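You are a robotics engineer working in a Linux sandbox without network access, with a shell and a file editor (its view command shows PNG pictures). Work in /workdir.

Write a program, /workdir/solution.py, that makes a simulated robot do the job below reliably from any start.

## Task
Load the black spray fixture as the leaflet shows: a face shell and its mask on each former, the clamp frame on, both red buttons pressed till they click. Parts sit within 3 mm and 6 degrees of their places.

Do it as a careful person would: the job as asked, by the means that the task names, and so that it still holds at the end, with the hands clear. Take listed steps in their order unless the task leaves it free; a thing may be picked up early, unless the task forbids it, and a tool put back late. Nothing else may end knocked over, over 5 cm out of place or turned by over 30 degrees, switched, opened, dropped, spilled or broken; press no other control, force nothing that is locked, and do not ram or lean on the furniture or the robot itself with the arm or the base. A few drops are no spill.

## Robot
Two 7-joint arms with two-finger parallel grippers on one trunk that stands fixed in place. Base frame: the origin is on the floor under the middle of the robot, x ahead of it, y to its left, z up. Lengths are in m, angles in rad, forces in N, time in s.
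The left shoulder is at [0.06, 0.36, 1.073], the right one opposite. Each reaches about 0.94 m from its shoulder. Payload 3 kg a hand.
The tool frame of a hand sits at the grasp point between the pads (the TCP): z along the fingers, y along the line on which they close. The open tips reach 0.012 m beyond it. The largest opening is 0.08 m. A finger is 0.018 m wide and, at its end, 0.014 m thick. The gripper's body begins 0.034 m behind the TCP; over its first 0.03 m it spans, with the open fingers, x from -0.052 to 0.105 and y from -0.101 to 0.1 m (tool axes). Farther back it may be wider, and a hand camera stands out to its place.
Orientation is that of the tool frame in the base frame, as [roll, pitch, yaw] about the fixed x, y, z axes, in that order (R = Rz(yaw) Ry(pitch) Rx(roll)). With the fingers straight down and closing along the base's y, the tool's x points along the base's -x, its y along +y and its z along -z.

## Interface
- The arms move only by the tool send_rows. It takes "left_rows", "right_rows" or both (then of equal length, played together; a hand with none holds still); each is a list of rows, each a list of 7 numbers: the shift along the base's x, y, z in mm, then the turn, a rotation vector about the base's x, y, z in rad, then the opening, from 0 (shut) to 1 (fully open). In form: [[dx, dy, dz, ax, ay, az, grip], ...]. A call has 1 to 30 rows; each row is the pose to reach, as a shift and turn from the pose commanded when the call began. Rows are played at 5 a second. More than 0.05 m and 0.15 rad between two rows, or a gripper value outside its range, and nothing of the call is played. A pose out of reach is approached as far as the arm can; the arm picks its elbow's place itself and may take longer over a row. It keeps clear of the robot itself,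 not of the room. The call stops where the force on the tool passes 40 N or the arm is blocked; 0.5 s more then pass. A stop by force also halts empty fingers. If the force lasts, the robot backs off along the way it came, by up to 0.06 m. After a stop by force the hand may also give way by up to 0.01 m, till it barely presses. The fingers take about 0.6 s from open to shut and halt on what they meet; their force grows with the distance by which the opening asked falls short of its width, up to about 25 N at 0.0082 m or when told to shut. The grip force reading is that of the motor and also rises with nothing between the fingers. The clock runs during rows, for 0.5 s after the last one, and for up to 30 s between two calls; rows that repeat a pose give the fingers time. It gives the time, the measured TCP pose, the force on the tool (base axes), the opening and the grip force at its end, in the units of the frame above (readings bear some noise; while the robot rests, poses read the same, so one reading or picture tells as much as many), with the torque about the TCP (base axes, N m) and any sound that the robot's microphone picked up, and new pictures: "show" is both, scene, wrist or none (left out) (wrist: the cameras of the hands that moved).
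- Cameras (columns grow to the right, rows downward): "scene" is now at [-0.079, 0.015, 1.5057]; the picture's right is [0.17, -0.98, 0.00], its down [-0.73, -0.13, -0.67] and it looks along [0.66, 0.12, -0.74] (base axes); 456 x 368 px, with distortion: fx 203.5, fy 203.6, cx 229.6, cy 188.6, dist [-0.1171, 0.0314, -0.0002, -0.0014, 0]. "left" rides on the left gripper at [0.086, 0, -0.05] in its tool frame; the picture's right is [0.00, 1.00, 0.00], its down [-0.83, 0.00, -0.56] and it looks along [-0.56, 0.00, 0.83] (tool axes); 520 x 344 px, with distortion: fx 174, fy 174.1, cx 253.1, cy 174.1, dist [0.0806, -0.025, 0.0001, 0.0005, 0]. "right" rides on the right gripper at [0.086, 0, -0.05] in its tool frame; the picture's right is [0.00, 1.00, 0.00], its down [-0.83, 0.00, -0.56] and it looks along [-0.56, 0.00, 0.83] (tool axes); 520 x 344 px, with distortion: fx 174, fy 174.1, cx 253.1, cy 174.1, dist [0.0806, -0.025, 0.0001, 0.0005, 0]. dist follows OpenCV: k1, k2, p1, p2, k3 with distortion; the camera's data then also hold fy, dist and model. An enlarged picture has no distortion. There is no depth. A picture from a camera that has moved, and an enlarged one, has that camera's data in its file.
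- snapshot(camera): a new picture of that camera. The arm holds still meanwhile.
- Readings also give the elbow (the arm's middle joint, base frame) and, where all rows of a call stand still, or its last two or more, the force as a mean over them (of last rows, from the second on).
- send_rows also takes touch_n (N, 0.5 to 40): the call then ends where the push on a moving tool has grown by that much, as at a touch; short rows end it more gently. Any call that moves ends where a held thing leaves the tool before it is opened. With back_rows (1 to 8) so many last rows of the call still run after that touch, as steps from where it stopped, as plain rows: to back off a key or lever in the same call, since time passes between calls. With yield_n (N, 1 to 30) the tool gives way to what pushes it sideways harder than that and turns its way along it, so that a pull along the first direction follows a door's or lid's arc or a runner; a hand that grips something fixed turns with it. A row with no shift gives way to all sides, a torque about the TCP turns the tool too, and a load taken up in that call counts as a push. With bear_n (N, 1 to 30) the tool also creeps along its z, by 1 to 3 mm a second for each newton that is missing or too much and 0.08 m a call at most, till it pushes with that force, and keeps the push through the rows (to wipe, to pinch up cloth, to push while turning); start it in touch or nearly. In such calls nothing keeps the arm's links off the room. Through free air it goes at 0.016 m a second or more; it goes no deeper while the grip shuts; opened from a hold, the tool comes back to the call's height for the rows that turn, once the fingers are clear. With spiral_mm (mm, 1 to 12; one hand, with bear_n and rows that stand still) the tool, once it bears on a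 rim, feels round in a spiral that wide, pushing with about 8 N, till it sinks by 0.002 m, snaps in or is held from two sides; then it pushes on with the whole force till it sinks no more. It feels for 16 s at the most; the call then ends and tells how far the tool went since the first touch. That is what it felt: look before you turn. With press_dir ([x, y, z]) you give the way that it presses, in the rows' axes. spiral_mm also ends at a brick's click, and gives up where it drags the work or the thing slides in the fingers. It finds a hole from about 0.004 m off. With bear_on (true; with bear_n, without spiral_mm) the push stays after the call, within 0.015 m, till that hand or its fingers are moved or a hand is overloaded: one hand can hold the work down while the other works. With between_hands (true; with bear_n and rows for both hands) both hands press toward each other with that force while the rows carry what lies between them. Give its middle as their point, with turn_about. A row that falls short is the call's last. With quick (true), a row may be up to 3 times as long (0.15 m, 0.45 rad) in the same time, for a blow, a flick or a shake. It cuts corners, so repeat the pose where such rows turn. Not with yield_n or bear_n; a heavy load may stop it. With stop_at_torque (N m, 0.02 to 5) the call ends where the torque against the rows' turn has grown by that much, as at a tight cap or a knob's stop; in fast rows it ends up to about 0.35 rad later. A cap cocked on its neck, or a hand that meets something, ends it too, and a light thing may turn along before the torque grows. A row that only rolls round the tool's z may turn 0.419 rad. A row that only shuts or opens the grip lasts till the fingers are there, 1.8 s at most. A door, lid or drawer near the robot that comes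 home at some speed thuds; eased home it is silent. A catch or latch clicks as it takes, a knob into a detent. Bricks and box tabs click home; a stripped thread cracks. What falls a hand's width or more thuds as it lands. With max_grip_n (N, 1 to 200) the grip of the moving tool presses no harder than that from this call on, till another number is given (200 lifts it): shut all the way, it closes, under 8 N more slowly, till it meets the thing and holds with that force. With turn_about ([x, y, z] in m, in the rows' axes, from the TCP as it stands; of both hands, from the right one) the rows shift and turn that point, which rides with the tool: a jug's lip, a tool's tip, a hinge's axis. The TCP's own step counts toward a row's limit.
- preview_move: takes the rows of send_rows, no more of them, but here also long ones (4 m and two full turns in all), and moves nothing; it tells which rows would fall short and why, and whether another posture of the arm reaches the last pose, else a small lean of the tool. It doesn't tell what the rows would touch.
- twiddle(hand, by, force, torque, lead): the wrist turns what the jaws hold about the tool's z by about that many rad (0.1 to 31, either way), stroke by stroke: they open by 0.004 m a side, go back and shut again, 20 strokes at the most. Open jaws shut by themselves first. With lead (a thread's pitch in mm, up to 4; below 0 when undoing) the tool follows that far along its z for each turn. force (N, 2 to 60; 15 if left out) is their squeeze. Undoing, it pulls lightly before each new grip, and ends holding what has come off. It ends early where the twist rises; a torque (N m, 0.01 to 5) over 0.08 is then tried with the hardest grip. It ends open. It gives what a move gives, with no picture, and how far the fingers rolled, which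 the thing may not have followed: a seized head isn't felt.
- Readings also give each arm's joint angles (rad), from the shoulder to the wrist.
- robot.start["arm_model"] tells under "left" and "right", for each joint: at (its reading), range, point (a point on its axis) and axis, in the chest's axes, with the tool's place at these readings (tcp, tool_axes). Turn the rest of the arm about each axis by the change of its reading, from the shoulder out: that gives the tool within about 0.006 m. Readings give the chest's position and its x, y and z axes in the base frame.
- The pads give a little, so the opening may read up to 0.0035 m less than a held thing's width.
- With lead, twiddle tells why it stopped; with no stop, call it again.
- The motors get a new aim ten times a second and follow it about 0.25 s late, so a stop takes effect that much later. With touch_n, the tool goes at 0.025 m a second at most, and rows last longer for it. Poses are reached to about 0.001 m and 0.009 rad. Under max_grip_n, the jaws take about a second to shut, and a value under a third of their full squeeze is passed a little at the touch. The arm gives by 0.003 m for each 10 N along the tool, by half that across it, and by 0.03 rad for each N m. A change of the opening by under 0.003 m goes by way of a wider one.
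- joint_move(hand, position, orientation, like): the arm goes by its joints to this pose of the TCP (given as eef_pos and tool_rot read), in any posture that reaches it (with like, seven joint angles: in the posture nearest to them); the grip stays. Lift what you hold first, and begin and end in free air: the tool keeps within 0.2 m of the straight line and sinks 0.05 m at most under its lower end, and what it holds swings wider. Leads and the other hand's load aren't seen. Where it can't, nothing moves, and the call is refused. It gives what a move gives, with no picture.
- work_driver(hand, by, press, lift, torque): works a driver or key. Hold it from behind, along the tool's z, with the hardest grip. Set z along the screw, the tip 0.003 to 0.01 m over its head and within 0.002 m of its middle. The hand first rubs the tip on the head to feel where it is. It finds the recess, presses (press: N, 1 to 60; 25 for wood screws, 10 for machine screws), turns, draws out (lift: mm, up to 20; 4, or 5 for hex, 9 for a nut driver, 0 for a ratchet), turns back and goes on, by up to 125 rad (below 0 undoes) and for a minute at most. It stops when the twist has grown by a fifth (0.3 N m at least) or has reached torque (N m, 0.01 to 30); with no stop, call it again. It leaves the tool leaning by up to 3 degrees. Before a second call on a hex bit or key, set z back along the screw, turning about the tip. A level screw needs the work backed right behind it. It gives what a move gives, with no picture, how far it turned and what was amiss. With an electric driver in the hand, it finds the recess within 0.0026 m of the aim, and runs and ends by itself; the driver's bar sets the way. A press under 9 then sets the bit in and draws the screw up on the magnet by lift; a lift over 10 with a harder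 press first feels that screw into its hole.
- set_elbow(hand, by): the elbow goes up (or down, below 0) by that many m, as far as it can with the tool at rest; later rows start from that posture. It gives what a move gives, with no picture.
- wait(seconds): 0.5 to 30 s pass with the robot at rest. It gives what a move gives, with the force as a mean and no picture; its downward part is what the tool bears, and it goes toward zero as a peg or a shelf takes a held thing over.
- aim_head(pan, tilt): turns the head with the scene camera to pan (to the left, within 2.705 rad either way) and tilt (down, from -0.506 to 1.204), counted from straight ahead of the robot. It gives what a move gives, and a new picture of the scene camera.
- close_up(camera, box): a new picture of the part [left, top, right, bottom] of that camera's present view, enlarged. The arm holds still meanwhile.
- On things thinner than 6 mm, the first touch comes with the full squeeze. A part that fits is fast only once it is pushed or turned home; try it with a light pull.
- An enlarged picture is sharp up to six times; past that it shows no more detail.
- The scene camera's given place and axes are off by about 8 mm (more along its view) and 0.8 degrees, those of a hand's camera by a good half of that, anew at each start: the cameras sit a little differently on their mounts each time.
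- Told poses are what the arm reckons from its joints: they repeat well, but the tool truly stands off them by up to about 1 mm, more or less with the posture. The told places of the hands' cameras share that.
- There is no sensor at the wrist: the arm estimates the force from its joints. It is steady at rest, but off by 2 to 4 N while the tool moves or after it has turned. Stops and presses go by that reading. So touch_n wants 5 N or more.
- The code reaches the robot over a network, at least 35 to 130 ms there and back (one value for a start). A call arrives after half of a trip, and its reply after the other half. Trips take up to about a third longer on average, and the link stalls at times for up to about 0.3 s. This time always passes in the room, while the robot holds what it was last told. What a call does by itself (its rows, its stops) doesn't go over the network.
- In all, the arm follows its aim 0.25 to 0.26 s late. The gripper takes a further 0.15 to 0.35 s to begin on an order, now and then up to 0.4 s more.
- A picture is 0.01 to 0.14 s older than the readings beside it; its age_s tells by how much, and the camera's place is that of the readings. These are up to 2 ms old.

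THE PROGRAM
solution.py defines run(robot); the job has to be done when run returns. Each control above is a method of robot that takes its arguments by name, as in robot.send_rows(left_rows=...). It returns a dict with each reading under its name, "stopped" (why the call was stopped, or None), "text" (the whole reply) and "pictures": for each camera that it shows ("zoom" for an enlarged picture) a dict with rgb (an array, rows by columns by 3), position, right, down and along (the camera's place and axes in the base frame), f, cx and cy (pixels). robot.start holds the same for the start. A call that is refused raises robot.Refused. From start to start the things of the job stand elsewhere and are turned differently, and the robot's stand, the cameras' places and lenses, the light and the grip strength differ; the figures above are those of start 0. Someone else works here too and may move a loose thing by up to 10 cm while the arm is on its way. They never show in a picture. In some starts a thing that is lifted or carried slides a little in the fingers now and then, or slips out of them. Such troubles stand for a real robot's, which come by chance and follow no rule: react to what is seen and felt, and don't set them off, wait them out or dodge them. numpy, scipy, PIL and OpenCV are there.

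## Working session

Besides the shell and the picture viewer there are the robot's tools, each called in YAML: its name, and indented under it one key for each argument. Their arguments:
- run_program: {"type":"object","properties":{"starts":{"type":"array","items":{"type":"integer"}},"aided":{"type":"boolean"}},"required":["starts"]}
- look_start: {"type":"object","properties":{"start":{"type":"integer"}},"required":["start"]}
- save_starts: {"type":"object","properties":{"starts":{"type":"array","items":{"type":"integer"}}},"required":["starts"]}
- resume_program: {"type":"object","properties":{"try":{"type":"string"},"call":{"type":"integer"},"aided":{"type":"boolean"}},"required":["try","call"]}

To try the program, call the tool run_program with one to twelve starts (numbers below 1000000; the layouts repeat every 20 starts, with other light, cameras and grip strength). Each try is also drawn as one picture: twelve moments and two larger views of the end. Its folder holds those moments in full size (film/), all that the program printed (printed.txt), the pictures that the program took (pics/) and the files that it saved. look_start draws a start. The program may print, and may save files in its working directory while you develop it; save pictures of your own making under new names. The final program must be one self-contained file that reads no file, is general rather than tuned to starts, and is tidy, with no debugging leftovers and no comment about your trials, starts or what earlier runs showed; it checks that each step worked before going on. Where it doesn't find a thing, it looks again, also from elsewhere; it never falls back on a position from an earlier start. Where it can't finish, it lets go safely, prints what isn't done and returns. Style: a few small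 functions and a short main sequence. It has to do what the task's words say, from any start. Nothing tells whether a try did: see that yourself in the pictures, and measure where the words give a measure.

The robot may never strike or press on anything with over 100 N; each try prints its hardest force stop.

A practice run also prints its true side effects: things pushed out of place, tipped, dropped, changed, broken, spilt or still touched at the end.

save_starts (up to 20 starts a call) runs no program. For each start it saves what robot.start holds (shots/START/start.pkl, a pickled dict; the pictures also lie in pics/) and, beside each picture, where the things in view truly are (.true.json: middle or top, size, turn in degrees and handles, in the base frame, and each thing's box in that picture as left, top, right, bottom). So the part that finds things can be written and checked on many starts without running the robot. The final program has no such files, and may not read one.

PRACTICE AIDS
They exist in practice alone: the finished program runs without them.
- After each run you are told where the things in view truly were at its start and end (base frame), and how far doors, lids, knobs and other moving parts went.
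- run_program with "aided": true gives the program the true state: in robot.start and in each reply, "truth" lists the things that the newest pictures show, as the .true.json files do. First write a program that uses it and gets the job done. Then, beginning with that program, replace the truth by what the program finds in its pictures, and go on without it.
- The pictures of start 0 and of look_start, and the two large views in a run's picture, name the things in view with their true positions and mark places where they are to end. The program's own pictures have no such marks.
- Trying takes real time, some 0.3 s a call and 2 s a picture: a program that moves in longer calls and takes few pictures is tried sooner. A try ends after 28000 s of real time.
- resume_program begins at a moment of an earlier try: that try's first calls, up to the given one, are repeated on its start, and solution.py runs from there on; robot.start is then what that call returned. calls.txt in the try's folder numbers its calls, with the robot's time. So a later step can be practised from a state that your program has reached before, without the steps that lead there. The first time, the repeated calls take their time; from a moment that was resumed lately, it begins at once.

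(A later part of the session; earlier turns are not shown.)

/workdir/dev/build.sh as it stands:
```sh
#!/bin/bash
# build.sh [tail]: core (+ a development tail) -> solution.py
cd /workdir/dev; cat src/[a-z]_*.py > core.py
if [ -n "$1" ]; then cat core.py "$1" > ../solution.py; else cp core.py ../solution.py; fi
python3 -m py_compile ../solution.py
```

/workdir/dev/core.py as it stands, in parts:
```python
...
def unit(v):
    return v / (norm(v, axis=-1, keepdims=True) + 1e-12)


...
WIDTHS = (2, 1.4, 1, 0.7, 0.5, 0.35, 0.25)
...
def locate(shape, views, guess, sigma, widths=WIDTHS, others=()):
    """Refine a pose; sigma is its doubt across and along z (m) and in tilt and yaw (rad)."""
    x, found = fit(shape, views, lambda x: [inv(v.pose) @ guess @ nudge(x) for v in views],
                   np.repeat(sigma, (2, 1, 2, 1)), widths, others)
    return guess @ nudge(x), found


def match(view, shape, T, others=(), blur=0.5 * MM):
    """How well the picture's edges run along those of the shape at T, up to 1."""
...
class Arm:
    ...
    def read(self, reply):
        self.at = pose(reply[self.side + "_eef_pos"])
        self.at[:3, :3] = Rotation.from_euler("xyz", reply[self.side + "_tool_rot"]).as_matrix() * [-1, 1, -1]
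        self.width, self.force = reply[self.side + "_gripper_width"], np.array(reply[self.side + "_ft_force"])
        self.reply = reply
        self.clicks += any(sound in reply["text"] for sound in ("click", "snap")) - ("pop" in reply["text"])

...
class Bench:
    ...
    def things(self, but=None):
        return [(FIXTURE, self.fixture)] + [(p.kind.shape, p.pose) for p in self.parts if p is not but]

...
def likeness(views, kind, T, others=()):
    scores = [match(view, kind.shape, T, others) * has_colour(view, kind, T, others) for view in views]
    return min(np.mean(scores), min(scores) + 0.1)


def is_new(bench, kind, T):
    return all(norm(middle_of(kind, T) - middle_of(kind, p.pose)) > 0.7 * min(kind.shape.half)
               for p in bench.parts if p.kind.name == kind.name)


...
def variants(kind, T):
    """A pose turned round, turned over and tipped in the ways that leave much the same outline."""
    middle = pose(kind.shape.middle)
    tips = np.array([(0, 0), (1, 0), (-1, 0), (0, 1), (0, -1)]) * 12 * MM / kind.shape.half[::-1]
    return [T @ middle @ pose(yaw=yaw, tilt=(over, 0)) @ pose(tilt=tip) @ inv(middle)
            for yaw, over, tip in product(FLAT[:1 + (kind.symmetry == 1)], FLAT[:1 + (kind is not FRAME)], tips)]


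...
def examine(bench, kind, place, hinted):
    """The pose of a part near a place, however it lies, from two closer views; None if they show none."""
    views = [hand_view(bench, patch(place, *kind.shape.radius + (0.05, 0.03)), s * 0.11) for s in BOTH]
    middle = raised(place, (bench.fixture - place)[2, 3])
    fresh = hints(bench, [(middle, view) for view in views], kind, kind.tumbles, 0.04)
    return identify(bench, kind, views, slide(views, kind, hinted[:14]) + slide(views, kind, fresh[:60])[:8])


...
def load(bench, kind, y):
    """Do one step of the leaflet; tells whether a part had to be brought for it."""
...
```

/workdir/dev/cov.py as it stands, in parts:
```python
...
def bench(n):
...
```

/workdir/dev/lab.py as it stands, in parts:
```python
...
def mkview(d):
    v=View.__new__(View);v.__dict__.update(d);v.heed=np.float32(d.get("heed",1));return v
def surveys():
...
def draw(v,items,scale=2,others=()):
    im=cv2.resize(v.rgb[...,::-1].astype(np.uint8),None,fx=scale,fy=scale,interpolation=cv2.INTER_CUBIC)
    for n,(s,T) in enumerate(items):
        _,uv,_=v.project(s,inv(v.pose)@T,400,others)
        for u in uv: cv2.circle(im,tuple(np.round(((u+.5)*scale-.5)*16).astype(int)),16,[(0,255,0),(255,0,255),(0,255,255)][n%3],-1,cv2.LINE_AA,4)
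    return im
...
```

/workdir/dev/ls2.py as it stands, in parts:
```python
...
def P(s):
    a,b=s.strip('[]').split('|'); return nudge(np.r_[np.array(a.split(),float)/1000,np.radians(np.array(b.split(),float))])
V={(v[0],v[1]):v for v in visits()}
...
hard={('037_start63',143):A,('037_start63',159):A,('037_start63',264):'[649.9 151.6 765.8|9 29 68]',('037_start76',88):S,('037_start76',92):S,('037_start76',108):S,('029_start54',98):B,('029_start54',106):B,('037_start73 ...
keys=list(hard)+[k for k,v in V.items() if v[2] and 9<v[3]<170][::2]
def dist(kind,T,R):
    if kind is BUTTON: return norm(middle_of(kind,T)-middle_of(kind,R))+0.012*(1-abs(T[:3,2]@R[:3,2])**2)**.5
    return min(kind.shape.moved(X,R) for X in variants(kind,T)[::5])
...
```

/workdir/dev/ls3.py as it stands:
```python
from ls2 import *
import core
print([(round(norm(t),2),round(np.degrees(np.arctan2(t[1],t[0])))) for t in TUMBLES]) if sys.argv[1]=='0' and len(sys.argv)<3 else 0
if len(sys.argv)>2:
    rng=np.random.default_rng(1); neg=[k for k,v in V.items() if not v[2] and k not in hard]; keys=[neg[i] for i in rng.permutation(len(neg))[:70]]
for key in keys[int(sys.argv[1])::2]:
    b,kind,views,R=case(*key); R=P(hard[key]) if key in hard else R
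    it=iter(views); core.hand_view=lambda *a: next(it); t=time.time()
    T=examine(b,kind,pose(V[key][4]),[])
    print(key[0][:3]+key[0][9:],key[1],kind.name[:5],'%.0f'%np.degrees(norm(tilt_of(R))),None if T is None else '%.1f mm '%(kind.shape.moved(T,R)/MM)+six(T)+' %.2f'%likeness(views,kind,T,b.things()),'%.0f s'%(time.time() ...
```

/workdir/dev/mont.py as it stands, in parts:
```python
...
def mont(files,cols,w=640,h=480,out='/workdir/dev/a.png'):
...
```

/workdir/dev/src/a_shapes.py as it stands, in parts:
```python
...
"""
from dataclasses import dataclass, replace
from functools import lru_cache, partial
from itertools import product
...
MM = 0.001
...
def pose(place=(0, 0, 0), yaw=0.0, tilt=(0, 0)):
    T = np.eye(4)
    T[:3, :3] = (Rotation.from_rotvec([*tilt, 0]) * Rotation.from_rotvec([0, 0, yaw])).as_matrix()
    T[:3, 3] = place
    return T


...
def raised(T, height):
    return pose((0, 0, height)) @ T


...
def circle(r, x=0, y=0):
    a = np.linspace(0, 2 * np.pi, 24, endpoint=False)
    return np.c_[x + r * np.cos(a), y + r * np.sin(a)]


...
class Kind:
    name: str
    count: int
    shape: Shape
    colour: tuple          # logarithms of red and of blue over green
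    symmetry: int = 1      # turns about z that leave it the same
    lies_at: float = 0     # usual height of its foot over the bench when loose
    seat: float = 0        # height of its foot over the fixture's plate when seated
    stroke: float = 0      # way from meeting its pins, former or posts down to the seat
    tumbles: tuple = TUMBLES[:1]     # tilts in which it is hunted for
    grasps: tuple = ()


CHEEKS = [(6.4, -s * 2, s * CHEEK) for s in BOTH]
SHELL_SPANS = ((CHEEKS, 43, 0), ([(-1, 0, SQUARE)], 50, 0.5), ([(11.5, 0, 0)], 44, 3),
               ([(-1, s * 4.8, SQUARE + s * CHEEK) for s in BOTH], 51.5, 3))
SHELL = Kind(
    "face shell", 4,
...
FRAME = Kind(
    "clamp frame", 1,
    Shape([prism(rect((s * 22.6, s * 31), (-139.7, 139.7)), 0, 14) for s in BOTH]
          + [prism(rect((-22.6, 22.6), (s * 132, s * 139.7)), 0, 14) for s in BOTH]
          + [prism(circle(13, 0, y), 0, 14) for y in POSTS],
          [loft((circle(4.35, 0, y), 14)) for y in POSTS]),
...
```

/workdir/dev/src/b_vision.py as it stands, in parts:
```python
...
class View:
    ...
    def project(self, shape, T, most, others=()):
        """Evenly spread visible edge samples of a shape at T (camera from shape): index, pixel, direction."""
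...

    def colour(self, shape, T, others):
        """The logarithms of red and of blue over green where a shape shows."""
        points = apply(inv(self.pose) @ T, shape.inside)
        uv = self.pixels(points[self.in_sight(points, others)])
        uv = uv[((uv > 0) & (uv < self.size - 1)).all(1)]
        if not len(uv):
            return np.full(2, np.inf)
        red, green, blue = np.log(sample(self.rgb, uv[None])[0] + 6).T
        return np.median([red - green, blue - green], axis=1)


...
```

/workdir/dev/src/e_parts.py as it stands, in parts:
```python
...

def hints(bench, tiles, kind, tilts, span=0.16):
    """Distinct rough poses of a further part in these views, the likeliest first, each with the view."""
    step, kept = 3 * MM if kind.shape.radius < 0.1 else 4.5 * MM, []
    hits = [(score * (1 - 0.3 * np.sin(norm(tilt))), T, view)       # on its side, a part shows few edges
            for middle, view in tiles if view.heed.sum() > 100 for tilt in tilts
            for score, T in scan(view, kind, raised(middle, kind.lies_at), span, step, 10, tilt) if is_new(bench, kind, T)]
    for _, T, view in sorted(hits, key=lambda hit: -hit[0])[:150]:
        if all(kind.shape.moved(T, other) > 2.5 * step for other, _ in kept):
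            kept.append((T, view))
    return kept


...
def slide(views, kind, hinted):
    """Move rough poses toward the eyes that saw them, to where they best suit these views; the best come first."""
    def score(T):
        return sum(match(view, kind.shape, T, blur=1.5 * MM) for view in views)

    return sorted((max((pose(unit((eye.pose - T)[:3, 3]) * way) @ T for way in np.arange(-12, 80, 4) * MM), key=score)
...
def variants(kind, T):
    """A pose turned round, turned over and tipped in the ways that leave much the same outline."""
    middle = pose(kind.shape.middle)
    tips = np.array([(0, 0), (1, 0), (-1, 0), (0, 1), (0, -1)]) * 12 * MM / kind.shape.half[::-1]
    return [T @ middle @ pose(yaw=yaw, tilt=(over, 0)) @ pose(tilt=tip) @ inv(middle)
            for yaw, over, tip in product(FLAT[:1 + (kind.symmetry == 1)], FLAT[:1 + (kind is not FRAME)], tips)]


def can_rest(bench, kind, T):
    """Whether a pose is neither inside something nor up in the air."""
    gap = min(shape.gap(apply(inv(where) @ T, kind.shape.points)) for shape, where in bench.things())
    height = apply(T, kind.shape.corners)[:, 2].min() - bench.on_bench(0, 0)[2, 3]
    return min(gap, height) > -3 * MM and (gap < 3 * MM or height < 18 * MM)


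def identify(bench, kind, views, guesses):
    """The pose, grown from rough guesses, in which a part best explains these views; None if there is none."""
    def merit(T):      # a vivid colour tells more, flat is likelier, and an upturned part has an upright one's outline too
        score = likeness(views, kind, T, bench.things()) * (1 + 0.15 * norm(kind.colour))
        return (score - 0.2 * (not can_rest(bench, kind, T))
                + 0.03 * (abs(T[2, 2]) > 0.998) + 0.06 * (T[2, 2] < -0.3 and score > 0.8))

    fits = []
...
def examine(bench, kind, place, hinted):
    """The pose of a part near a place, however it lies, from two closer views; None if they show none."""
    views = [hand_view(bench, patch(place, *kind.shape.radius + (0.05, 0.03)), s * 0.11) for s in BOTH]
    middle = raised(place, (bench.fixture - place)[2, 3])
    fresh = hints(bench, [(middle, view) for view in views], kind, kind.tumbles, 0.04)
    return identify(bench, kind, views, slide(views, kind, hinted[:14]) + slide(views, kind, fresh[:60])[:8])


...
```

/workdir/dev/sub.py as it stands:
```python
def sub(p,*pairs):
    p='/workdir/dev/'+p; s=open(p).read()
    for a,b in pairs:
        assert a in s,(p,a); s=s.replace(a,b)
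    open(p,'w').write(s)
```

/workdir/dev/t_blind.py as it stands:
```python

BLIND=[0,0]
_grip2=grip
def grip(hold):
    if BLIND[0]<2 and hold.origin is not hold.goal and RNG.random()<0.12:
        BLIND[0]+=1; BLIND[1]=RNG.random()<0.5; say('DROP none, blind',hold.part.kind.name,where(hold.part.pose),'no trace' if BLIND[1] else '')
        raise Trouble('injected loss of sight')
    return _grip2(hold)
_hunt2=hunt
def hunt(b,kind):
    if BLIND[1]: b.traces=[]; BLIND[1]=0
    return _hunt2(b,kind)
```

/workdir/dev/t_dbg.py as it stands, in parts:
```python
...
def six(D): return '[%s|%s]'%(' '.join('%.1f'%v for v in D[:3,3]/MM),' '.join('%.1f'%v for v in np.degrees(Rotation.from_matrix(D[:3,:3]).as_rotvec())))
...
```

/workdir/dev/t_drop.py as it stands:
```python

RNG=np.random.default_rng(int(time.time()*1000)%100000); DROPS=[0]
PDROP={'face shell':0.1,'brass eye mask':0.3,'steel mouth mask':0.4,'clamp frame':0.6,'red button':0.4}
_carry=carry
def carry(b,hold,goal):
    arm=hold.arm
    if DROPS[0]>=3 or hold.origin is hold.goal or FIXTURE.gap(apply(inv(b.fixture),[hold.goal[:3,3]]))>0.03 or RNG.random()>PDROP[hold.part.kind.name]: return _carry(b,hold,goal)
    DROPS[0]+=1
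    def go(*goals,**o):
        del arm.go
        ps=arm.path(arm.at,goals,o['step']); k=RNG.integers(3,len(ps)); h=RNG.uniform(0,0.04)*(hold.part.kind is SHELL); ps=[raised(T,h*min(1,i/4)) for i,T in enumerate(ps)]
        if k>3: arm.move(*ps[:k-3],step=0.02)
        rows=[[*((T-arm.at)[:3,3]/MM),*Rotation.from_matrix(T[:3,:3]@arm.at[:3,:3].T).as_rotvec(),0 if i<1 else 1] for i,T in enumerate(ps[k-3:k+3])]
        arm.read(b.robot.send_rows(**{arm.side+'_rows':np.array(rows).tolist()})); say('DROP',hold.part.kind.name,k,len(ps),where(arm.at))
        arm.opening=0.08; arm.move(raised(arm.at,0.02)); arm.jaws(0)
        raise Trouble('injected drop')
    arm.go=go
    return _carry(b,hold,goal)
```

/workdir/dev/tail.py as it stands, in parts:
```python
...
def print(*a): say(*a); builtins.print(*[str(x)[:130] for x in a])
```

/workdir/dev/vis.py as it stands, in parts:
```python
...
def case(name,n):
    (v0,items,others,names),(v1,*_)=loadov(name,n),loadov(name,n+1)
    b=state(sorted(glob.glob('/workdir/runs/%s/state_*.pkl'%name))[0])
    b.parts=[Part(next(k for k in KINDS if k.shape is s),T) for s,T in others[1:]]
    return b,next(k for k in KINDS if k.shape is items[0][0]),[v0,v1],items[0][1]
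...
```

```bash
cd /workdir/dev; python3 - <<'EOF'
from sub import sub
sub('src/a_shapes.py',("from dataclasses import dataclass, replace\n","from copy import copy\nfrom dataclasses import dataclass, replace\n"))
sub('src/b_vision.py',
('''    def colour(self, shape, T, others):''','''    def without(self, things):
        """This view, with no heed paid to the edges of known things."""
        view = copy(self)
        view.heed = self.heed.copy()
        for shape, T in things:
            T = inv(self.pose) @ T
            for uv in self.project(shape, T, len(shape.points))[1]:
                cv2.circle(view.heed, uv.round().astype(int), round(2.5 * MM * self.f / norm(T[:3, 3])), 0, -1)
        return view

    def colour(self, shape, T, others):'''))
sub('src/e_parts.py',
('''    middle = raised(place, (bench.fixture - place)[2, 3])
    fresh = hints(bench, [(middle, view) for view in views], kind, kind.tumbles, 0.04)
    return identify(bench, kind, views, slide(views, kind, hinted[:14]) + slide(views, kind, fresh[:60])[:8])
''','''    middle, rest = raised(place, (bench.fixture - place)[2, 3]), [view.without(bench.things()) for view in views]
    fresh = hints(bench, [(middle, view) for view in rest], kind, kind.tumbles, 0.04)
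    return identify(bench, kind, views, slide(views, kind, hinted[:14]) + slide(rest, kind, fresh[:40])[:8])
'''))
EOF
./build.sh tail.py; sed -i 's/v.heed=np.float32(d.get("heed",1))/v.heed=np.float32(d.get("heed",1))*np.ones((*v.rgb.shape[:2],1),np.float32)/' lab.py; sed -i 's/^print(\[(round.*$//' ls3.py
export OMP_NUM_THREADS=1; (timeout 570 python3 ls3.py 0 > o0.txt &  timeout 570 python3 ls3.py 1 > o1.txt; wait); cat o0.txt o1.txt | sed 's/\[.*\]//' | paste - -
```

```text
03763 143 steel 29 0.6 mm  0.82 36 s	03763 264 steel 29 0.6 mm  0.83 36 s
03776 92 face  70 0.1 mm  0.93 19 s	02954 98 red b 89 6.3 mm  0.64 7 s
03773 160 steel 30 0.6 mm  0.73 39 s	02749 81 face  156 0.0 mm  0.94 18 s
02758 55 steel 10 0.4 mm  0.80 38 s	02944 108 clamp 31 77.2 mm  0.84 15 s
02957 71 face  156 0.0 mm  0.89 19 s	032216 38 face  14 0.0 mm  0.96 19 s
03760 34 face  18 0.3 mm  0.96 18 s	03763 497 steel 29 0.1 mm  0.83 37 s
03776 42 face  17 0.0 mm  0.96 18 s	03776 188 steel 30 None 17 s
03763 159 steel 29 0.9 mm  0.78 35 s	03776 88 face  70 0.3 mm  0.93 20 s
03776 108 face  70 0.6 mm  0.91 20 s	02954 106 red b 89 4.8 mm  0.64 7 s
02749 37 face  166 0.0 mm  0.91 19 s	02755 83 face  156 0.1 mm  0.92 19 s
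02937 85 clamp 11 0.5 mm  0.85 15 s	02954 225 red b 88 23.6 mm  0.67 8 s
031203 54 brass 10 0.0 mm  0.85 40 s	033414 42 face  162 0.0 mm  0.96 17 s
03760 118 brass 20 0.1 mm  0.83 36 s	03773 128 steel 22 0.1 mm  0.77 36 s
03776 122 face  70 0.1 mm  0.93 19 s	
```

```bash
cd /workdir/dev; python3 - <<'EOF'
from sub import sub
sub('src/b_vision.py',
('''        """This view, with no heed paid to the edges of known things."""
        view = copy(self)
        view.heed = self.heed.copy()
''','''        """This view, with less heed paid to the edges of known things."""
        view, heed = copy(self), np.ones_like(self.heed)
'''),
('''                cv2.circle(view.heed, uv.round().astype(int), round(2.5 * MM * self.f / norm(T[:3, 3])), 0, -1)
''','''                cv2.circle(heed, uv.round().astype(int), round(2 * MM * self.f / norm(T[:3, 3])), 0.45, -1)
        view.heed = self.heed * heed
'''))
sub('src/e_parts.py',
("FLAT[:1 + (kind is not FRAME)], tips)]","FLAT, tips)]"),
('''        return (score - 0.2 * (not can_rest(bench, kind, T))
                + 0.03 * (abs(T[2, 2]) > 0.998) + 0.06 * (T[2, 2] < -0.3 and score > 0.8))
''','''        if T[2, 2] < -0.1:
            score += -0.2 if kind is FRAME else 0.06 * (score > 0.8)      # the frame is the same either way up
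        return score + 0.03 * (abs(T[2, 2]) > 0.998) - 0.2 * (not can_rest(bench, kind, T))
'''))
EOF
./build.sh tail.py; sed -i 's/\[::2\]$/[int(os.environ.get("O",0))::2]/' ls2.py
export OMP_NUM_THREADS=1; (timeout 570 python3 ls3.py 0 > o0.txt &  timeout 570 python3 ls3.py 1 > o1.txt; wait); cat o0.txt o1.txt | sed 's/\[.*\]//' | paste - -
```

```text
03763 143 steel 29 0.6 mm  0.82 36 s	03763 264 steel 29 None 26 s
03776 92 face  70 0.1 mm  0.93 18 s	02954 98 red b 89 6.3 mm  0.63 7 s
03773 160 steel 30 0.5 mm  0.73 37 s	02749 81 face  156 0.0 mm  0.94 17 s
02758 55 steel 10 0.4 mm  0.80 36 s	02944 108 clamp 31 77.2 mm  0.84 18 s
02957 71 face  156 0.0 mm  0.89 16 s	032216 38 face  14 0.0 mm  0.96 17 s
03760 34 face  18 0.3 mm  0.96 15 s	03763 497 steel 29 0.1 mm  0.83 34 s
03776 42 face  17 0.0 mm  0.96 16 s	03776 188 steel 30 None 18 s
03763 159 steel 29 0.9 mm  0.78 35 s	03776 88 face  70 0.3 mm  0.93 19 s
03776 108 face  70 0.6 mm  0.91 20 s	02954 106 red b 89 7.1 mm  0.64 7 s
02749 37 face  166 0.0 mm  0.91 18 s	02755 83 face  156 0.0 mm  0.92 18 s
02937 85 clamp 11 0.5 mm  0.85 18 s	02954 225 red b 88 6.5 mm  0.67 7 s
031203 54 brass 10 0.0 mm  0.85 35 s	033414 42 face  162 0.0 mm  0.96 16 s
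03760 118 brass 20 0.1 mm  0.83 33 s	03773 128 steel 22 0.1 mm  0.77 33 s
03776 122 face  70 0.1 mm  0.93 18 s	
```

```bash
cd /workdir/dev; export O=1 OMP_NUM_THREADS=1; sed -i 's/^keys=list(hard)+/keys=list(hard)*(not os.environ.get("O"))+/' ls2.py; (timeout 570 python3 ls3.py 0 > o0.txt &  timeout 570 python3 ls3.py 1 > o1.txt; wait); cat o0.txt o1.txt | sed 's/\[.*\]//' | paste - -
```

```text
02749 60 face  163 0.0 mm  0.90 19 s	02756 40 face  167 0.0 mm  0.95 18 s
02944 82 steel 30 None 37 s	02957 39 face  162 0.0 mm  0.93 19 s
032203 42 face  20 0.1 mm  0.95 18 s	033448 47 face  18 0.0 mm  0.88 18 s
03760 136 brass 20 0.0 mm  0.85 38 s	03773 164 steel 29 None 27 s
03776 151 brass 20 0.8 mm  0.84 36 s	02755 37 face  30 0.3 mm  0.93 19 s
02758 74 steel 19 0.0 mm  0.85 37 s	02954 46 face  151 0.0 mm  0.86 18 s
03054 11 red b 88 17.1 mm  0.65 7 s	032308 48 face  163 0.7 mm  0.90 18 s
03760 100 brass 20 0.0 mm  0.84 38 s	03765 99 brass 14 0.2 mm  0.86 35 s
03776 62 face  17 0.0 mm  0.96 18 s	03776 204 steel 30 0.0 mm  0.77 35 s
```

```bash
cd /workdir/dev; cat > tmp.py <<'EOF'
from ls2 import *
for key in [('037_start76',188),('037_start63',264),('029_start44',82),('037_start73',164)][int(sys.argv[1])::2]:
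  b,kind,views,R=case(*key); R=P(hard[key]) if key in hard else R; place=pose(V[key][4])
  middle = raised(place, (b.fixture - place)[2, 3]); rest=[v.without(b.things()) for v in views]
  fresh = hints(b, [(middle, view) for view in rest], kind, kind.tumbles, 0.04)
  print(key,six(R),'new',is_new(b,kind,R),[(i,round(dist(kind,T,R)/MM)) for i,(T,v) in enumerate(fresh) if dist(kind,T,R)<0.025])
  G=slide(rest,kind,fresh[:40])
  print('  slid',[(i,round(dist(kind,T,R)/MM)) for i,T in enumerate(G) if dist(kind,T,R)<0.025],'true score',[round(float(match(v,kind.shape,R,blur=1.5*MM)),2) for v in rest])
  for T in G[:3]: print('   ',six(T),'%.0f'%(dist(kind,T,R)/MM),[round(float(match(v,kind.shape,T,blur=1.5*MM)),2) for v in rest],can_rest(b,kind,T))
  cv2.imwrite('t%d.png'%key[1],np.hstack([draw(v,[(kind.shape,R),(kind.shape,G[0])],2) for v in views]))
EOF
export OMP_NUM_THREADS=1; (python3 tmp.py 0 > o0.txt & python3 tmp.py 1 > o1.txt; wait); cat o0.txt o1.txt; python3 -c "
import cv2,numpy as np
cv2.imwrite('a.png',np.vstack([cv2.resize(cv2.imread('t%d.png'%n),(1100,364)) for n in (188,264,82,164)]))"
```

```text
('037_start76', 188) [512.4 122.3 777.6|27 12 3] new True [(0, 23), (4, 23), (5, 23), (12, 22), (56, 23)]
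  slid [(7, 23), (8, 23), (13, 15), (14, 24), (15, 19), (17, 15), (18, 22)] true score [0.55, 0.68]
    [529.6 76.4 768.2|-61 40 -113] 96 [0.59, 0.35] False
    [545.8 74.6 779.3|59 -109 -38] 96 [0.49, 0.3] False
    [528.4 85.1 771.4|85 -8 148] 63 [0.44, 0.33] False
('029_start44', 82) [606.5 122.8 778.5|28 10 -4] new True [(0, 22), (1, 22), (3, 22), (44, 22), (47, 22), (62, 24), (103, 20), (108, 23)]
  slid [(9, 22), (10, 18), (11, 24)] true score [0.56, 0.63]
    [655.4 119.6 789.7|63 -106 -35] 91 [0.46, 0.52] True
    [661.8 76.9 777.1|63 -106 -35] 120 [0.43, 0.44] False
    [631.2 149.6 793.2|-61 40 -113] 78 [0.49, 0.35] True
('037_start63', 264) [649.9 151.6 765.8|9 29 68] new True [(17, 10), (38, 18), (52, 24), (65, 24), (72, 12), (76, 24), (83, 24), (85, 24), (93, 15), (97, 12), (103, 23), (133, 25), (135, 24), (142, 12)]
  slid [(11, 13)] true score [0.71, 0.67]
    [706.1 115.5 785.3|-6 -120 -3] 107 [0.63, 0.49] False
    [711.5 109.6 776.5|-118 -63 66] 74 [0.64, 0.47] False
    [713.3 107.6 773.6|59 -109 -38] 77 [0.62, 0.47] False
('037_start73', 164) [509.3 51.1 776.7|27 12 3] new True [(5, 23), (9, 24), (27, 21), (53, 23), (79, 23), (140, 20), (147, 23)]
  slid [(19, 23), (21, 17)] true score [0.47, 0.54]
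    [540.3 76.7 771.1|27 57 62] 88 [0.45, 0.48] False
    [540.3 79.7 771.1|-63 30 -99] 89 [0.45, 0.44] False
    [540.1 81.8 778.1|34 52 48] 79 [0.51, 0.36] False
```

View /workdir/dev/a.png

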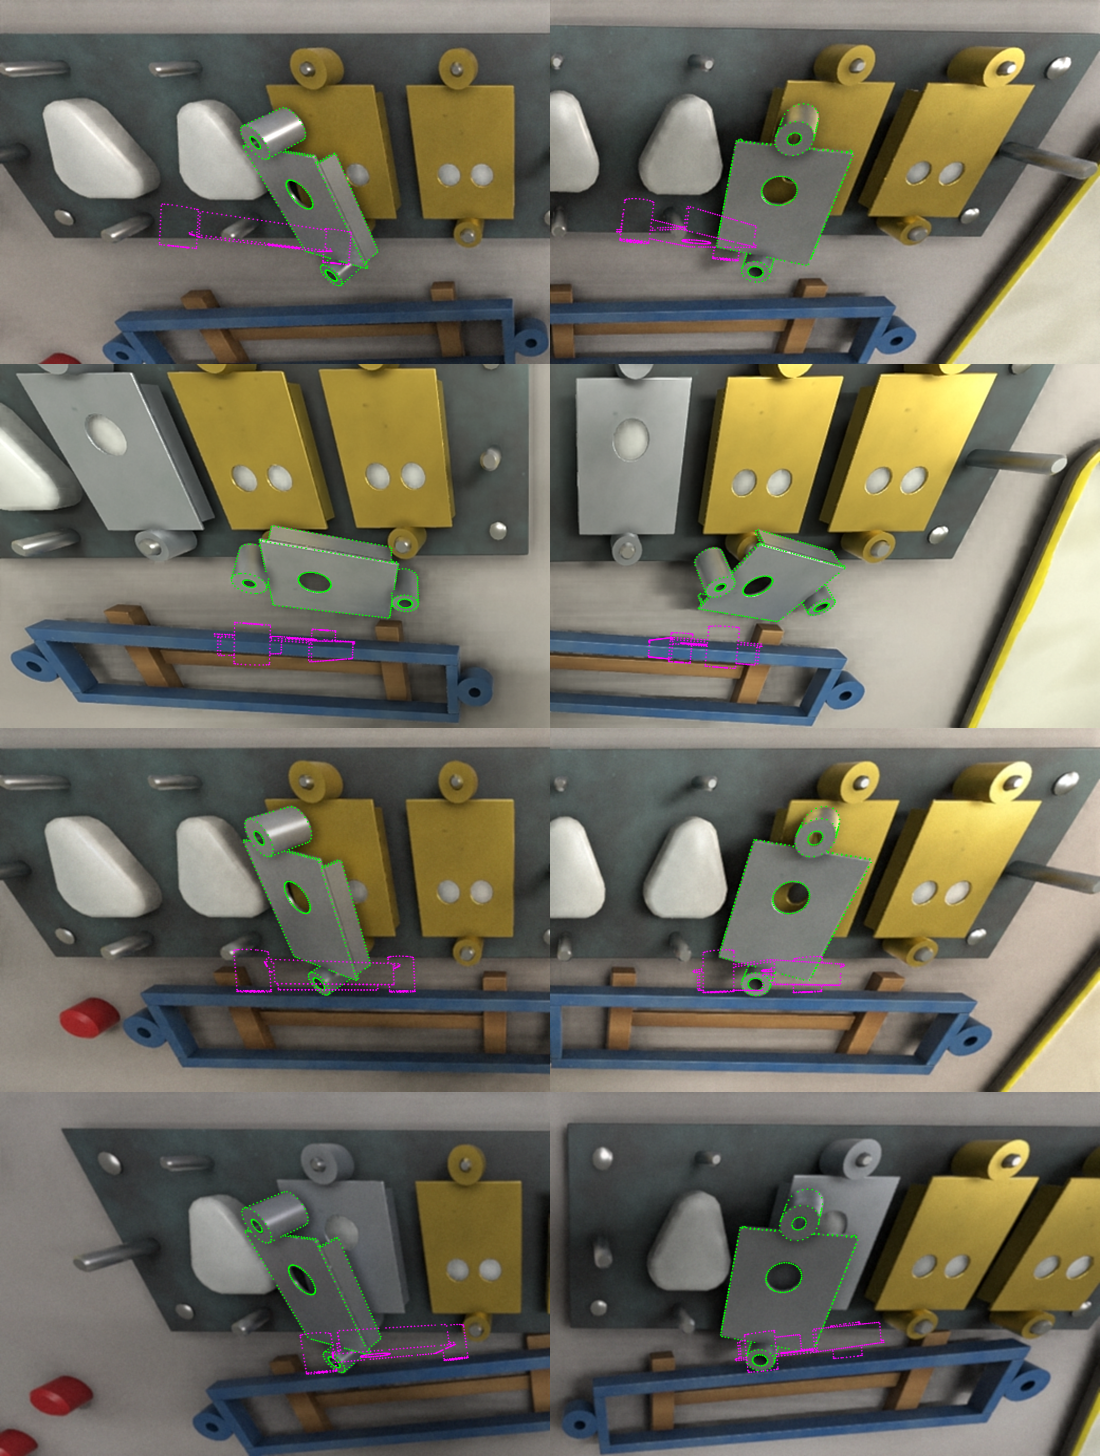

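```bash
cd /workdir/dev; python3 - <<'EOF'
from sub import sub
sub('src/e_parts.py',
('''def hints(bench, tiles, kind, tilts, span=0.16):''','''def discount(T):
    """On its side a part shows few edges, which are matched too easily."""
    return 1 - 0.3 * norm(T[:2, 2])


def hints(bench, tiles, kind, tilts, span=0.16):'''),
('''    hits = [(score * (1 - 0.3 * np.sin(norm(tilt))), T, view)       # on its side, a part shows few edges
            for middle, view in tiles if view.heed.sum() > 100 for tilt in tilts
''','''    hits = [(score * discount(T), T, view) for middle, view in tiles if view.heed.sum() > 100 for tilt in tilts
'''),
('''        return sum(match(view, kind.shape, T, blur=1.5 * MM) for view in views)
''','''        return sum(match(view, kind.shape, T, blur=1.5 * MM) for view in views) * discount(T) ** 2
'''),
("slide(rest, kind, fresh[:40])[:8]","slide(rest, kind, fresh[:40])[:10]"))
EOF
./build.sh tail.py; sed -i 's/^keys=list(hard).*$/keys=list(hard)+[k for k,v in V.items() if v[2] and 9<v[3]<170]/' ls2.py
export OMP_NUM_THREADS=1; (timeout 575 python3 ls3.py 0 > o0.txt &  timeout 575 python3 ls3.py 1 > o1.txt; wait); cat o0.txt o1.txt | sed 's/\[.*\]//' | paste - - -; python3 - <<'EOF'
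from ls2 import *
print(len(keys))
EOF
```

```text
03763 143 steel 29 0.6 mm  0.82 37 s	03763 264 steel 29 0.6 mm  0.83 34 s	03776 92 face  70 None 16 s
02954 98 red b 89 6.3 mm  0.63 7 s	03773 160 steel 30 0.5 mm  0.73 36 s	02749 60 face  163 0.0 mm  0.90 19 s
02755 37 face  30 0.3 mm  0.93 19 s	02756 40 face  167 0.0 mm  0.95 17 s	02758 74 steel 19 0.0 mm  0.85 37 s
02944 82 steel 30 None 39 s	02954 46 face  151 0.0 mm  0.86 18 s	02957 39 face  162 0.0 mm  0.93 16 s
03054 11 red b 88 3.9 mm  0.64 7 s	032203 42 face  20 0.1 mm  0.95 15 s	032308 48 face  163 0.7 mm  0.90 16 s
033448 47 face  18 0.0 mm  0.88 17 s	03760 100 brass 20 0.0 mm  0.84 35 s	03760 136 brass 20 0.0 mm  0.85 37 s
03765 99 brass 14 0.2 mm  0.86 32 s	03773 164 steel 29 None 25 s	03776 62 face  17 0.0 mm  0.96 16 s
03776 151 brass 20 0.8 mm  0.84 34 s	03776 204 steel 30 0.0 mm  0.77 37 s	03763 159 steel 29 0.9 mm  0.78 36 s
03776 88 face  70 None 20 s	03776 108 face  70 None 19 s	02954 106 red b 89 7.1 mm  0.64 7 s
02749 37 face  166 0.0 mm  0.91 17 s	02749 81 face  156 0.0 mm  0.94 17 s	02755 83 face  156 0.0 mm  0.92 17 s
02758 55 steel 10 0.4 mm  0.80 34 s	02937 85 clamp 11 0.5 mm  0.85 19 s	02944 108 clamp 31 77.2 mm  0.84 19 s
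02954 225 red b 88 6.5 mm  0.67 8 s	02957 71 face  156 0.1 mm  0.89 19 s	031203 54 brass 10 0.0 mm  0.85 40 s
032216 38 face  14 0.0 mm  0.96 17 s	033414 42 face  162 0.0 mm  0.96 17 s	03760 34 face  18 0.3 mm  0.96 15 s
03760 118 brass 20 0.1 mm  0.83 33 s	03763 497 steel 29 0.1 mm  0.83 35 s	03773 128 steel 22 0.1 mm  0.77 37 s
03776 42 face  17 0.0 mm  0.96 16 s	03776 122 face  70 None 16 s	03776 188 steel 30 0.0 mm  0.76 33 s
45
```

```bash
cd /workdir/dev; diff -r bak/src_037 src | grep -c '^[<>]'; sed -n '/^def discount/,/^def review/p' src/e_parts.py; pgrep -af python | head
```

```text
93
def discount(T):
    """On its side a part shows few edges, which are matched too easily."""
    return 1 - 0.3 * norm(T[:2, 2])


def hints(bench, tiles, kind, tilts, span=0.16):
    """Distinct rough poses of a further part in these views, the likeliest first, each with the view."""
    step, kept = 3 * MM if kind.shape.radius < 0.1 else 4.5 * MM, []
    hits = [(score * discount(T), T, view) for middle, view in tiles if view.heed.sum() > 100 for tilt in tilts
            for score, T in scan(view, kind, raised(middle, kind.lies_at), span, step, 10, tilt) if is_new(bench, kind, T)]
    for _, T, view in sorted(hits, key=lambda hit: -hit[0])[:150]:
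        if all(kind.shape.moved(T, other) > 2.5 * step for other, _ in kept):
            kept.append((T, view))
    return kept


def confirm(bench, kind, T):
    """Note a loose part if the head sees it close to this pose."""
    if bench.lacks(kind) and is_new(bench, kind, T):
        T = spot(bench, [bench.overlook(around(kind, T, 25 * MM))], kind, T, 10 * MM)
        if T is not None and is_new(bench, kind, T):
            bench.parts.append(Part(kind, T))


def survey(bench):
    """Find the parts as they were laid out."""
    bench.latest = overview(bench, bench.overlook)
    for kind in KINDS:
        for T, _ in hints(bench, bench.latest, kind, kind.tumbles[:1])[:15]:
            confirm(bench, kind, T)


def slide(views, kind, hinted):
    """Move rough poses toward the eyes that saw them, to where they best suit these views; the best come first."""
    def score(T):
        return sum(match(view, kind.shape, T, blur=1.5 * MM) for view in views) * discount(T) ** 2

    return sorted((max((pose(unit((eye.pose - T)[:3, 3]) * way) @ T for way in np.arange(-12, 80, 4) * MM), key=score)
                   for T, eye in hinted), key=score, reverse=True)


def variants(kind, T):
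    """A pose turned round, turned over and tipped in the ways that leave much the same outline."""
    middle = pose(kind.shape.middle)
    tips = np.array([(0, 0), (1, 0), (-1, 0), (0, 1), (0, -1)]) * 12 * MM / kind.shape.half[::-1]
    return [T @ middle @ pose(yaw=yaw, tilt=(over, 0)) @ pose(tilt=tip) @ inv(middle)
            for yaw, over, tip in product(FLAT[:1 + (kind.symmetry == 1)], FLAT, tips)]


def can_rest(bench, kind, T):
    """Whether a pose is neither inside something nor up in the air."""
    gap = min(shape.gap(apply(inv(where) @ T, kind.shape.points)) for shape, where in bench.things())
    height = apply(T, kind.shape.corners)[:, 2].min() - bench.on_bench(0, 0)[2, 3]
    return min(gap, height) > -3 * MM and (gap < 3 * MM or height < 18 * MM)


def identify(bench, kind, views, guesses):
    """The pose, grown from rough guesses, in which a part best explains these views; None if there is none."""
    def merit(T):      # a vivid colour tells more, flat is likelier, and an upturned part has an upright one's outline too
        score = likeness(views, kind, T, bench.things()) * (1 + 0.15 * norm(kind.colour))
        if T[2, 2] < -0.1:
            score += -0.2 if kind is FRAME else 0.06 * (score > 0.8)      # the frame is the same either way up
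        return score + 0.03 * (abs(T[2, 2]) > 0.998) - 0.2 * (not can_rest(bench, kind, T))

    fits = []
    for least in (0.3, 0.45, 0.66):
        fitted = [locate(kind.shape, views, T, sigma, widths)[0] for T in guesses for sigma, widths in
                  (((4 * MM, 4 * MM, 0.1, 0.2), (3, 2, *WIDTHS)), ((8 * MM, 8 * MM, 1, 1), np.geomspace(5, 0.5, 14)))]
        fits += [(merit(T), T) for T in fitted if is_new(bench, kind, T)]
        score, best = max(fits, key=lambda f: f[0], default=(0, None))
        if score < least:
            return None
        guesses = variants(kind, best)
    return best


def examine(bench, kind, place, hinted):
    """The pose of a part near a place, however it lies, from two closer views; None if they show none."""
    views = [hand_view(bench, patch(place, *kind.shape.radius + (0.05, 0.03)), s * 0.11) for s in BOTH]
    middle, rest = raised(place, (bench.fixture - place)[2, 3]), [view.without(bench.things()) for view in views]
    fresh = hints(bench, [(middle, view) for view in rest], kind, kind.tumbles, 0.04)
    return identify(bench, kind, views, slide(views, kind, hinted[:14]) + slide(rest, kind, fresh[:40])[:10])


def leads(bench, kind):
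    """Ever wider lists of hints at a missing part: in what has changed since the last step, where
    such a part was once seen, and, flat or tumbled, in all that the head and then the hands see."""
    tiles = overview(bench, bench.overlook)
    for (_, view), (_, then) in zip(tiles, bench.latest):
        view.compare(then)
    yield hints(bench, tiles, kind, kind.tumbles)
    yield [(p.pose, bench.head) for p in bench.traces if p.kind is kind and is_new(bench, kind, p.pose)]
    for look in (bench.overlook, partial(hand_view, bench)):
        tiles = overview(bench, look)
        yield hints(bench, tiles, kind, kind.tumbles[:1])
        yield hints(bench, tiles, kind, kind.tumbles[1:])


def hunt(bench, kind):
    """Find the parts of a kind that were moved or fell, going first to likely places that were not searched yet."""
    def at(place, hint):
        return apart(middle_of(kind, hint[0]), place) < 20 * MM

    for stage, rest in enumerate(leads(bench, kind)):
        searched = bench.searched.setdefault((kind, stage), [])
        rest.sort(key=lambda h: sum(at(T, h) for T in searched))
        for _ in range(4):
            if not rest:
                break
            place = middle_of(kind, rest[0][0])
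            here, rest = [h for h in rest if at(place, h)], [h for h in rest if not at(place, h)]
            searched.append(place)
            if (T := examine(bench, kind, place, here)) is not None:
                bench.parts.append(Part(kind, T))
            if not bench.lacks(kind):
                return bench.searched.clear()


def review(bench):
```

```bash
cd /workdir/dev; cat > ls4.py <<'EOF'
from ls2 import *
K=[('037_start63',143),('037_start63',264),('037_start63',159),('037_start63',497),('037_start76',88),('037_start76',92),('037_start76',108),('037_start76',122),('037_start76',188),('037_start76',204),('029_start44',82),('037_start73',164),('037_start73',160),('037_start73',128)]
if __name__=='__main__':
  out={}
  for key in K[int(sys.argv[1])::2]:
    b,kind,views,R=case(*key); R=P(hard[key]) if key in hard else R; place=pose(V[key][4])
    middle=raised(place,(b.fixture-place)[2,3]); rest=[v.without(b.things()) for v in views]
    fresh=hints(b,[(middle,v) for v in rest],kind,kind.tumbles,0.04); rows=[]
    for h in fresh[:40]:
        T=slide(rest,kind,[h])[0]
        s=[match(v,kind.shape,T,blur=1.5*MM) for v in rest]
        F=[locate(kind.shape,views,T,sg,w)[0] for sg,w in (((4*MM,4*MM,.1,.2),(3,2,*WIDTHS)),((8*MM,8*MM,1,1),np.geomspace(5,.5,14)))]
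        rows.append((*s,discount(T),can_rest(b,kind,T),*[x for f in F for x in (dist(kind,f,R)/MM,likeness(views,kind,f,b.things()),can_rest(b,kind,f))]))
    out[key]=np.array(rows,float); pickle.dump(out,open('ls4_%s.pkl'%sys.argv[1],'wb'))
EOF
export OMP_NUM_THREADS=1; (timeout 560 python3 ls4.py 0 &  timeout 560 python3 ls4.py 1; wait); python3 - <<'EOF'
import pickle,numpy as np
D={**pickle.load(open('ls4_0.pkl','rb')),**pickle.load(open('ls4_1.pkl','rb'))}
for k,r in D.items():
    good=np.minimum(r[:,4],r[:,7])<6; s=r[:,0]+r[:,1]; m=r[:,:2].min(1)
    rk=lambda key:(np.flatnonzero(good[np.argsort(-key,kind='stable')])[:1].tolist() or [99])[0]
    print(k,'n',good.sum(),'hint',rk(-np.arange(len(r))),'raw',rk(s),'d1',rk(s*r[:,2]),'d2',rk(s*r[:,2]**2),'d1+rest',rk(s*r[:,2]+0.15*r[:,3]),'raw+rest',rk(s+0.3*r[:,3]),'min d1',rk(m*r[:,2]))
EOF
```

```text
('037_start63', 143) n 2 hint 0 raw 3 d1 0 d2 0 d1+rest 0 raw+rest 0 min d1 0
('037_start63', 159) n 2 hint 2 raw 3 d1 0 d2 0 d1+rest 0 raw+rest 0 min d1 0
('037_start76', 88) n 1 hint 11 raw 0 d1 5 d2 13 d1+rest 3 raw+rest 0 min d1 3
('037_start76', 108) n 2 hint 8 raw 0 d1 6 d2 18 d1+rest 3 raw+rest 0 min d1 6
('037_start76', 188) n 3 hint 11 raw 13 d1 10 d2 2 d1+rest 1 raw+rest 2 min d1 3
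('029_start44', 82) n 0 hint 99 raw 99 d1 99 d2 99 d1+rest 99 raw+rest 99 min d1 99
('037_start73', 160) n 3 hint 1 raw 3 d1 2 d2 3 d1+rest 0 raw+rest 0 min d1 3
('037_start63', 264) n 2 hint 17 raw 11 d1 4 d2 2 d1+rest 3 raw+rest 4 min d1 8
('037_start63', 497) n 5 hint 0 raw 5 d1 0 d2 0 d1+rest 2 raw+rest 2 min d1 3
('037_start76', 92) n 3 hint 7 raw 0 d1 4 d2 10 d1+rest 3 raw+rest 0 min d1 2
('037_start76', 122) n 2 hint 7 raw 2 d1 8 d2 14 d1+rest 6 raw+rest 2 min d1 6
('037_start76', 204) n 4 hint 3 raw 7 d1 5 d2 1 d1+rest 1 raw+rest 0 min d1 2
('037_start73', 164) n 2 hint 10 raw 21 d1 20 d2 15 d1+rest 22 raw+rest 23 min d1 22
('037_start73', 128) n 2 hint 21 raw 0 d1 0 d2 0 d1+rest 0 raw+rest 3 min d1 0
```

```bash
cd /workdir/dev; python3 - <<'EOF'
from sub import sub
s=open('src/e_parts.py').read()
a=s.index('def slide('); b=s.index('def variants(')
s=s[:a]+s[b:]
open('src/e_parts.py','w').write(s)
sub('src/e_parts.py',
('''def discount(T):
    """On its side a part shows few edges, which are matched too easily."""
    return 1 - 0.3 * norm(T[:2, 2])


''',''),
('''    hits = [(score * discount(T), T, view) for middle, view in tiles if view.heed.sum() > 100 for tilt in tilts
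''','''    hits = [(score * (1 - 0.3 * np.sin(norm(tilt))), T, view)       # on its side, a part shows few edges
            for middle, view in tiles if view.heed.sum() > 100 for tilt in tilts
'''),
('''def identify(bench, kind, views, guesses):''','''def slide(bench, kind, views, hinted):
    """Move rough poses toward the eyes that saw them, to where they best suit these views; the likeliest come first."""
    def score(T):
        return sum(match(view, kind.shape, T, blur=1.5 * MM) for view in views)

    slid = [max((pose(unit((eye.pose - T)[:3, 3]) * way) @ T for way in np.arange(-12, 80, 4) * MM), key=score)
            for T, eye in hinted]
    return sorted(slid, key=lambda T: -score(T) - 0.3 * can_rest(bench, kind, T))


def identify(bench, kind, views, guesses):'''),
('''slide(views, kind, hinted[:14]) + slide(rest, kind, fresh[:40])[:10])''','''slide(bench, kind, views, hinted[:14]) + slide(bench, kind, rest, fresh[:40])[:8])'''))
EOF
./build.sh tail.py; cat > tmp.py <<'EOF'
from ls2 import *
import core
key=('029_start44',108)
b,kind,views,R=case(*key); it=iter(views); core.hand_view=lambda *a: next(it)
T=examine(b,kind,pose(V[key][4]),[]); print(six(T),six(R),T[2,2],can_rest(b,kind,T),can_rest(b,kind,R),likeness(views,kind,T,b.things()),likeness(views,kind,R,b.things()))
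mont([draw(v,[(kind.shape,R),(kind.shape,T)],2) for v in views],2,780,540)
EOF
python3 tmp.py; export OMP_NUM_THREADS=1; (timeout 530 python3 ls3.py 0 n > o0.txt &  timeout 530 python3 ls3.py 1 n > o1.txt; wait); cat o0.txt o1.txt | wc -l; grep -hv None o0.txt o1.txt
```

```text
[627.0 125.0 772.2|-5 70 -7] [598.2 102.7 804.1|0 31 -0] 0.34536992588795357 False True 0.8375596692488703 0.7758563835496474
43
```

View /workdir/dev/a.png

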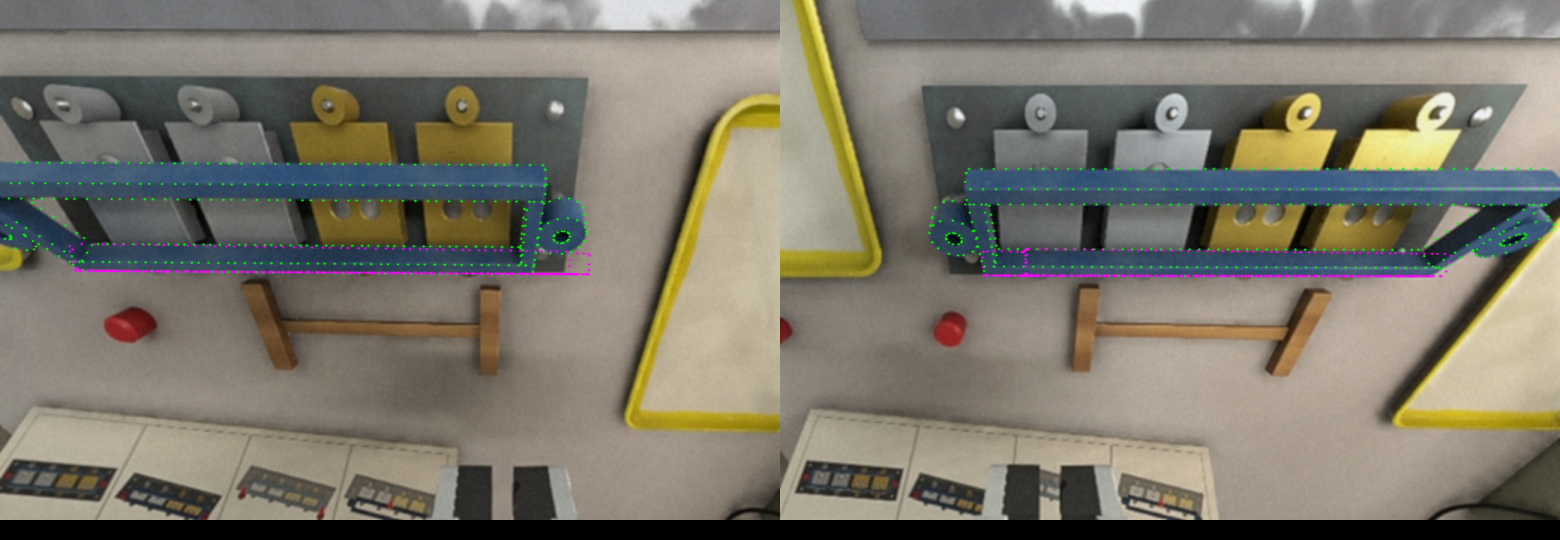

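```bash
cd /workdir/dev; python3 - <<'EOF'
from sub import sub
sub('src/a_shapes.py',
('''    grasps: tuple = ()

''','''    grasps: tuple = ()

    @property
    def small(self):
        return self.shape.radius < 0.1

'''))
sub('src/e_parts.py',
("3 * MM if kind.shape.radius < 0.1 else 4.5 * MM","3 * MM if kind.small else 4.5 * MM"),
("kind, kind.tumbles, 0.04)\n","kind, kind.tumbles, 0.04) if kind.small else []\n"))
EOF
cat t_dbg.py quiet.py t_drop.py t_blind.py > tail.py; ./build.sh tail.py; cp -r src bak/src_042
```

```text
(no output)
```

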